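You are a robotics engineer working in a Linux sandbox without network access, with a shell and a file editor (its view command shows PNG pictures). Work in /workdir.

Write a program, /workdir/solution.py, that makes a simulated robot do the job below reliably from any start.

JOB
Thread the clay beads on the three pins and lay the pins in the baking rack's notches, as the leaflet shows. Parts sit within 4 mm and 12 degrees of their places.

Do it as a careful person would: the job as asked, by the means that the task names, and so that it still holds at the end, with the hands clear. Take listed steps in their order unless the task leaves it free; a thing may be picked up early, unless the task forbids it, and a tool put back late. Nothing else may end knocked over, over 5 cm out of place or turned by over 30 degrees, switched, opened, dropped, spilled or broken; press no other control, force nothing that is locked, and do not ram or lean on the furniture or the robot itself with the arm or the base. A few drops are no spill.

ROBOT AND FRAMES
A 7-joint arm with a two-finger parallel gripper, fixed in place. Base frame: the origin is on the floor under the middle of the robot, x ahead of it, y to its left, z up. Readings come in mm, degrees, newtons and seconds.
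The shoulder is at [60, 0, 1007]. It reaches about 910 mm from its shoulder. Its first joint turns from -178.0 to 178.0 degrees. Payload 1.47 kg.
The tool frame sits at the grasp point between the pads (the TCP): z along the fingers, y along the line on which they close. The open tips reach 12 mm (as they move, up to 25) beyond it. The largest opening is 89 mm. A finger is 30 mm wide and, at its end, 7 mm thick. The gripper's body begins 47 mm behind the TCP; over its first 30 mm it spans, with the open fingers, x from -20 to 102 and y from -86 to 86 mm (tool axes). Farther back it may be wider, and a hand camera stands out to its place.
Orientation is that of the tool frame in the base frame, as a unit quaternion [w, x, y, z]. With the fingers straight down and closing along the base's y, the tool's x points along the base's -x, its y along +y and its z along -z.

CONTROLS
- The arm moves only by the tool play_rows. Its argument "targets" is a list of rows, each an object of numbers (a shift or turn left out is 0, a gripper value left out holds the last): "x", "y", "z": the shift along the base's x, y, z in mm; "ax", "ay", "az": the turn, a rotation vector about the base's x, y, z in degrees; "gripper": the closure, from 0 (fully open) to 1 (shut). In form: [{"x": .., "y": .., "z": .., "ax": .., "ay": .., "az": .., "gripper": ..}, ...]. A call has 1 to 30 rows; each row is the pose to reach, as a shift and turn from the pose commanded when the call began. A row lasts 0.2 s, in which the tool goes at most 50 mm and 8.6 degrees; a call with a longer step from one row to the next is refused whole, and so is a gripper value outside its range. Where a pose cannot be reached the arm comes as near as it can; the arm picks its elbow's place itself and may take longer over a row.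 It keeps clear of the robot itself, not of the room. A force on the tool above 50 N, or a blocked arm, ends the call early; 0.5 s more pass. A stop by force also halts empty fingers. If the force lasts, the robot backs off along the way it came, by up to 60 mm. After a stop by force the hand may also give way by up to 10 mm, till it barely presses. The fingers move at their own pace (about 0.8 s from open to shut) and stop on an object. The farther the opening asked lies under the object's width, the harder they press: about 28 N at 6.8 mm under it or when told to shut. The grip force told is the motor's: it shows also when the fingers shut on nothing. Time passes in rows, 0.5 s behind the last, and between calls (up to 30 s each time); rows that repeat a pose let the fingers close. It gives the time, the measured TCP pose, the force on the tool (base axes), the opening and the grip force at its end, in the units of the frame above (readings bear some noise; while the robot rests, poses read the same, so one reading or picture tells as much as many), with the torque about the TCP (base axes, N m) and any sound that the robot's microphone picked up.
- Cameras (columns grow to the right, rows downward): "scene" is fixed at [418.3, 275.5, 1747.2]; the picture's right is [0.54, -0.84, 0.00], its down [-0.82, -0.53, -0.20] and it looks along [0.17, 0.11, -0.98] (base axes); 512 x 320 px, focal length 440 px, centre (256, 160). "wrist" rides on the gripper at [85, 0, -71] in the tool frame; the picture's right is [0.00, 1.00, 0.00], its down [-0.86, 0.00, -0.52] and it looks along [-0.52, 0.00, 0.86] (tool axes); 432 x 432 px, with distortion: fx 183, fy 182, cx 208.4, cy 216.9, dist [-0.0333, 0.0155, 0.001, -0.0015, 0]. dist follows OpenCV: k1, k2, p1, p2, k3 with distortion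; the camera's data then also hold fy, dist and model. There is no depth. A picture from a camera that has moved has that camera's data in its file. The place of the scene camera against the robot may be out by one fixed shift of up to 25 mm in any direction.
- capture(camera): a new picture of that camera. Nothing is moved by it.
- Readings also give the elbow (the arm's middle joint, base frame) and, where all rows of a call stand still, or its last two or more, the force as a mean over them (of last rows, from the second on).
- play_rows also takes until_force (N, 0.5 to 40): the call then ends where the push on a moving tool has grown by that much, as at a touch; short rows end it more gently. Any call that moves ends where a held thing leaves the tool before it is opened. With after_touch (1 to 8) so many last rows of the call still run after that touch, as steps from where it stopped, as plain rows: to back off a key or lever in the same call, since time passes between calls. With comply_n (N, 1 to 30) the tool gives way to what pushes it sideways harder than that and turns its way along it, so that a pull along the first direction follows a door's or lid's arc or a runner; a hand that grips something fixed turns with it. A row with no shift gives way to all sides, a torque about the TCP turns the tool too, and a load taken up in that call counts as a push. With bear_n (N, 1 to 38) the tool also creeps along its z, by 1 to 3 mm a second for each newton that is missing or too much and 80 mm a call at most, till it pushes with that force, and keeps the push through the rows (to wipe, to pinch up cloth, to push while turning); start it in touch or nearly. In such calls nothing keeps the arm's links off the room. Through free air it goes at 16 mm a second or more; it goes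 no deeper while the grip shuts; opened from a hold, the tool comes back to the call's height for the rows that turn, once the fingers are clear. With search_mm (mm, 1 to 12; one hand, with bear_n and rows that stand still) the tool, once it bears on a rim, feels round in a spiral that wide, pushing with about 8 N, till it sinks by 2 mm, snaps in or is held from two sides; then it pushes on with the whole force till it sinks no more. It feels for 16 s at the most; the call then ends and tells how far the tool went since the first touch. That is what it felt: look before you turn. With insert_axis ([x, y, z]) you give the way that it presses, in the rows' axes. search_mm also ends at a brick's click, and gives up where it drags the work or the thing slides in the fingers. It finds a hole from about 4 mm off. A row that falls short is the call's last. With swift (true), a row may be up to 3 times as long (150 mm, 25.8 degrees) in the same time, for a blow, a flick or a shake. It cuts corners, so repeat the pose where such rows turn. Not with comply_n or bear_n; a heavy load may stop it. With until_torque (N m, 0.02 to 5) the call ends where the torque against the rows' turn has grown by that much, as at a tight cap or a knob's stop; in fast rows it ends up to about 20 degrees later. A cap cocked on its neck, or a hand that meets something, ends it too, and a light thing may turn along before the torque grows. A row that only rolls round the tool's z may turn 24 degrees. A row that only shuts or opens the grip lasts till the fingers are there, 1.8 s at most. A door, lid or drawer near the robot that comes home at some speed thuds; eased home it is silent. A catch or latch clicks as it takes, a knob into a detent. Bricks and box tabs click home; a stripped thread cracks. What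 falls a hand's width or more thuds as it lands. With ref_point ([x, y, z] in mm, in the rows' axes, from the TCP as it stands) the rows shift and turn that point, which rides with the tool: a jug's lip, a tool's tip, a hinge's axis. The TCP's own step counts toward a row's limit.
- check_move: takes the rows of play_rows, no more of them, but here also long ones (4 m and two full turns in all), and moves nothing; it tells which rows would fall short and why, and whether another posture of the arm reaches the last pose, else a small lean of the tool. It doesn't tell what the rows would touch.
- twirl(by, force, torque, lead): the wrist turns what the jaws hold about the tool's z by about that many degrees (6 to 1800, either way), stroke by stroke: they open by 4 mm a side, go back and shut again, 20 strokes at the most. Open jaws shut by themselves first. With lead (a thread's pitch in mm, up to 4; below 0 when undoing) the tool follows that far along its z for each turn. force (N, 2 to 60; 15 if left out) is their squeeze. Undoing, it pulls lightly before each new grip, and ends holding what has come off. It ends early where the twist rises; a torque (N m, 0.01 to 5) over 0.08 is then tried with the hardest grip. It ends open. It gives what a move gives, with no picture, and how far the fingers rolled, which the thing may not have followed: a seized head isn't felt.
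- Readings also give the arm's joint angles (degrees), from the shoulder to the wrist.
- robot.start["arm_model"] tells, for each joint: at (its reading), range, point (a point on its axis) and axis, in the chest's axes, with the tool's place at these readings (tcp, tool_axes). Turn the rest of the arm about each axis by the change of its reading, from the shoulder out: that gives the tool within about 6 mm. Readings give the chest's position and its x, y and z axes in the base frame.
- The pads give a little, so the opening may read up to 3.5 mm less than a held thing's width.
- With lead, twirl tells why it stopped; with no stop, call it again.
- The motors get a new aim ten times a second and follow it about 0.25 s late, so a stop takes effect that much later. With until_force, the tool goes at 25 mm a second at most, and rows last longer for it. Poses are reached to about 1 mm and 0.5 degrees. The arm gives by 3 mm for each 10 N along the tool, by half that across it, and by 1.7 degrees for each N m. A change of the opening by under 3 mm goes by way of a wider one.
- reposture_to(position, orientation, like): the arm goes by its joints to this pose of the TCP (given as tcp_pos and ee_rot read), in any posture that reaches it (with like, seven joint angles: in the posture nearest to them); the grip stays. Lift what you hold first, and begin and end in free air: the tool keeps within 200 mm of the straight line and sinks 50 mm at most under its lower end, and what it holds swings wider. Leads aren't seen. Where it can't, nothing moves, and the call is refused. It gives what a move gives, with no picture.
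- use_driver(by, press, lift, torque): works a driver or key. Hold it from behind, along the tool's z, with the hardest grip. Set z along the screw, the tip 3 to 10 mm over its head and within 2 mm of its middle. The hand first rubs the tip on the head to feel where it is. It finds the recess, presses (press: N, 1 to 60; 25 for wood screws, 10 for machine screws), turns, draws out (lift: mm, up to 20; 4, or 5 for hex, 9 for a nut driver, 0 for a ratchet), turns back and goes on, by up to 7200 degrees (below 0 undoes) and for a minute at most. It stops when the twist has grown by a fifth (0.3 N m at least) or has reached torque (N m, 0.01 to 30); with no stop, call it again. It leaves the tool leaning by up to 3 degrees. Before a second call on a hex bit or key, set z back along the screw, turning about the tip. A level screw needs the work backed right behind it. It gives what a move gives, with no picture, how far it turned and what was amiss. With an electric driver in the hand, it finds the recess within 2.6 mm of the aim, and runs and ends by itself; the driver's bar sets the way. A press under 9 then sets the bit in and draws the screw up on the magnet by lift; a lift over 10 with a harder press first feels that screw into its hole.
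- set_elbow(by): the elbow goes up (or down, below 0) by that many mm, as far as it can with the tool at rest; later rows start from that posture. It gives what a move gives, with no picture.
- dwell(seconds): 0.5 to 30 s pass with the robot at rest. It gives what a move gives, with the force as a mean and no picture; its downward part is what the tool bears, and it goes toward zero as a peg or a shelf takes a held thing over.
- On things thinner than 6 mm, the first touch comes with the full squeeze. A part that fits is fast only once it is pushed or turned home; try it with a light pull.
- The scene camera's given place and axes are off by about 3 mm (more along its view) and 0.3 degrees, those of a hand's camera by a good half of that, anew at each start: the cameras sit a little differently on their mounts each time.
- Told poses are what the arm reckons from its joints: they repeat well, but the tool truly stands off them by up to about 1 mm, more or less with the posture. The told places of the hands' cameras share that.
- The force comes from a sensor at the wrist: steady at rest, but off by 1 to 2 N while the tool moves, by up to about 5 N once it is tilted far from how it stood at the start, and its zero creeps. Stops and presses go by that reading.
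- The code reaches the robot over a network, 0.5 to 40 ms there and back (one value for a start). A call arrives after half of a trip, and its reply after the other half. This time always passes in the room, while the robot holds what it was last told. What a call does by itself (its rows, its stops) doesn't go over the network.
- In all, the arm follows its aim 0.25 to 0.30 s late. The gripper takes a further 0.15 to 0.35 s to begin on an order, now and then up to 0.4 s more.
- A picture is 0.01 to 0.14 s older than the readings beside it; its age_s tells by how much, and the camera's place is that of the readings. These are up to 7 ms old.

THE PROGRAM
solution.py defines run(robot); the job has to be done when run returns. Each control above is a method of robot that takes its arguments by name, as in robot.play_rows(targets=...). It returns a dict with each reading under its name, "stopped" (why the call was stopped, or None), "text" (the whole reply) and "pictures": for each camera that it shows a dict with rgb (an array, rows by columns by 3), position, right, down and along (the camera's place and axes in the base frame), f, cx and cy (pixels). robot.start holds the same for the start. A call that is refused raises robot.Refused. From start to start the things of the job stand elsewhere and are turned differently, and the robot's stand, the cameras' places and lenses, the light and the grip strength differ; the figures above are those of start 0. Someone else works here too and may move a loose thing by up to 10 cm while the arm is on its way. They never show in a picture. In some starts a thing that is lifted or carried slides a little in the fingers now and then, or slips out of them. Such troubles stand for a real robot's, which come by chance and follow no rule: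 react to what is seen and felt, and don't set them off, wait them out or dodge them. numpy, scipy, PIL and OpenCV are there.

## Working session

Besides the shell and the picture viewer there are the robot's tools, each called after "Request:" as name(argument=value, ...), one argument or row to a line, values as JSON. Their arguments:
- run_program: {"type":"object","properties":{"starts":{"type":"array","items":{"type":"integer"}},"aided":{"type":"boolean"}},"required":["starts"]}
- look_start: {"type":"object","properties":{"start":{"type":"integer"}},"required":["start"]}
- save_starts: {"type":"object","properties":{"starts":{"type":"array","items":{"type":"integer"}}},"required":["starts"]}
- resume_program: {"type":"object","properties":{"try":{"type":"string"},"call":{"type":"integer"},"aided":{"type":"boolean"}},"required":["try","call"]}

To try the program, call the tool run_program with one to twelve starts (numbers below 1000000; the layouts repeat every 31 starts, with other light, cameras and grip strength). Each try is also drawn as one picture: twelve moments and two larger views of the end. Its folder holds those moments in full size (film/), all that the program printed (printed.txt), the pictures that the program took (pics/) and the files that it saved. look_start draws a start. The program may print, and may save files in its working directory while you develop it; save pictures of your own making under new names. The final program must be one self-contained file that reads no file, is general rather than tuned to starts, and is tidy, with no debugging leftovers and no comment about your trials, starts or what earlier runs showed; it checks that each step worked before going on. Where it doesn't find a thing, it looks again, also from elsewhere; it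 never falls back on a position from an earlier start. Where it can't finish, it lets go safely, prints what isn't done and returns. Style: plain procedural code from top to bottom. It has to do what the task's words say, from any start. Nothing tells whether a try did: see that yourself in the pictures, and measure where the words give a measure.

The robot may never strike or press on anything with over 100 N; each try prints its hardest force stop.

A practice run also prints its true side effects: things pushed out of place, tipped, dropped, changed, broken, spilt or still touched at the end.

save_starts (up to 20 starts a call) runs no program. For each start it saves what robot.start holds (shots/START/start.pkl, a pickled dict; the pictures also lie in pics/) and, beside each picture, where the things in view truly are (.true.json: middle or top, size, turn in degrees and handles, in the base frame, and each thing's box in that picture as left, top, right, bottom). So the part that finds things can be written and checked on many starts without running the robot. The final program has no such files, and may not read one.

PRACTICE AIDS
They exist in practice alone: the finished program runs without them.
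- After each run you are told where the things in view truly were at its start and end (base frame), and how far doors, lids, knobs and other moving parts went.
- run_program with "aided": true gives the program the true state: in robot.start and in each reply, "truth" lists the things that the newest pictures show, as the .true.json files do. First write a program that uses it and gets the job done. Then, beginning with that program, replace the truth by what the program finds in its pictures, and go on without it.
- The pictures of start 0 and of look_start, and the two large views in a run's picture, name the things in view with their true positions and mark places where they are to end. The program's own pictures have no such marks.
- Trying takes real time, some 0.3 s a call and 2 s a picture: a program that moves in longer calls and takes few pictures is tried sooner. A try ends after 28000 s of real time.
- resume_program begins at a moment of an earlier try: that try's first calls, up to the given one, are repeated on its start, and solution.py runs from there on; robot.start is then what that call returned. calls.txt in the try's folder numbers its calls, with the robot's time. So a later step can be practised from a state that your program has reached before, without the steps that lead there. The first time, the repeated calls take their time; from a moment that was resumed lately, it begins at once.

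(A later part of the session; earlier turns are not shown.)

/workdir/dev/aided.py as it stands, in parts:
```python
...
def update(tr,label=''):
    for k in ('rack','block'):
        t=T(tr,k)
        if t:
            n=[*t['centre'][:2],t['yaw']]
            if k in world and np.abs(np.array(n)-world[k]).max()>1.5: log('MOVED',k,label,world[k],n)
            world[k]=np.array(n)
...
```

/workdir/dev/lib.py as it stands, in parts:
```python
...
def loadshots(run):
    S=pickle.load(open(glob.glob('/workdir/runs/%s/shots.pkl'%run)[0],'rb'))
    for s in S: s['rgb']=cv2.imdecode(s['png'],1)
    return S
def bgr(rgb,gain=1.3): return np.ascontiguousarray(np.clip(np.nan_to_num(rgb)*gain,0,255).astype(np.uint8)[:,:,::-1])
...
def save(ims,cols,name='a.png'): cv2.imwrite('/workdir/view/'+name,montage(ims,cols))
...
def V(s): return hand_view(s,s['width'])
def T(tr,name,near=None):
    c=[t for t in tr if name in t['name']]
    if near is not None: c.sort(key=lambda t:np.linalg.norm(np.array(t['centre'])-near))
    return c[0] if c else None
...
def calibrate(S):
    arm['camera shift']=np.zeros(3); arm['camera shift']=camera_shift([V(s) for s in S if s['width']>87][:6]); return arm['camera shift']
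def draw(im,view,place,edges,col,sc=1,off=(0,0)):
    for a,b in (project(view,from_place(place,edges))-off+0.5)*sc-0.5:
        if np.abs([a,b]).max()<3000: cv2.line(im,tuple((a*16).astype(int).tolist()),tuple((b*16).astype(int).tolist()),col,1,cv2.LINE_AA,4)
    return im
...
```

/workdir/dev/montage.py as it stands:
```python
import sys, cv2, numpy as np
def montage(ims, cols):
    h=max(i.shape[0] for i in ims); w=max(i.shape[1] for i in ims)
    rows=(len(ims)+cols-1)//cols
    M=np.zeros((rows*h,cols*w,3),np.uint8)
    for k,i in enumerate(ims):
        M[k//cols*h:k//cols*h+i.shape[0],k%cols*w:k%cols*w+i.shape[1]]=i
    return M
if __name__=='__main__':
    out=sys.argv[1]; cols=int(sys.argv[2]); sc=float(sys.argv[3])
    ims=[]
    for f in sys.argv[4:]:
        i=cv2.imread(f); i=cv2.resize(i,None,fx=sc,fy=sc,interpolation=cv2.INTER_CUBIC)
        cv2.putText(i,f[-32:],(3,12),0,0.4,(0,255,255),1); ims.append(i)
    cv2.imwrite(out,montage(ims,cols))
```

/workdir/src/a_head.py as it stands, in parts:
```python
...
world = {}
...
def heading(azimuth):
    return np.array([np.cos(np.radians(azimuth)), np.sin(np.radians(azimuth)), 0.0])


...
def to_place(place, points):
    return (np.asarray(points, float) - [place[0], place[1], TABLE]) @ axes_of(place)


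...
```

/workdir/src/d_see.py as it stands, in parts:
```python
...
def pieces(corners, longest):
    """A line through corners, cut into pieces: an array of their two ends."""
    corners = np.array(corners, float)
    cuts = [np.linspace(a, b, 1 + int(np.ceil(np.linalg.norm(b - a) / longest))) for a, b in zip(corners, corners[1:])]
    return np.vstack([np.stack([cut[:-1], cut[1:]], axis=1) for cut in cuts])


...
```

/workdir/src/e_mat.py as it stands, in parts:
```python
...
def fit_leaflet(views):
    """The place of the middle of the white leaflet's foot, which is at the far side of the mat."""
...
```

```bash
cd /workdir && cat > dev/v4.py <<'E'
exec(open('/workdir/dev/lib.py').read())
S=loadshots('011_start0'); calibrate(S); W=[V(s) for s in S[:5]]
world.update(S[5]['world']); leaf=fit_leaflet(W); L=T(sum([s['truth'] for s in S],[]),'bead leaflet'); print(L,leaf,world['mat'],to_place(world['mat'],[*leaf[:2],0]))
lt=np.r_[np.array(L['centre'][:2])-96.5*heading(L['yaw']+90)[:2],L['yaw']+90]; print(to_place(world['mat'],[*lt[:2],0]))
e=pieces([(65,-210,113),(0,-210,0),(0,210,0),(65,210,113)],30)
save([draw(draw(bgr(v['whole']),v,leaf,e,(0,0,255)),v,lt,e,(0,255,0)) for v in W],3)
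E
python dev/v4.py
```

```text
{'name': 'bead leaflet', 'centre': [704.0, 677.0, 873.0], 'size': [420.0, 193.0, 265.0], 'yaw': -43.0, 'tilt': 0, 'foot_top_z': [740.0, 1005.0]} [597.8 471.1  45. ] [570. 455.  45.] [  31.    -8.3 -740. ]
[ 155.3   58.9 -740. ]
```

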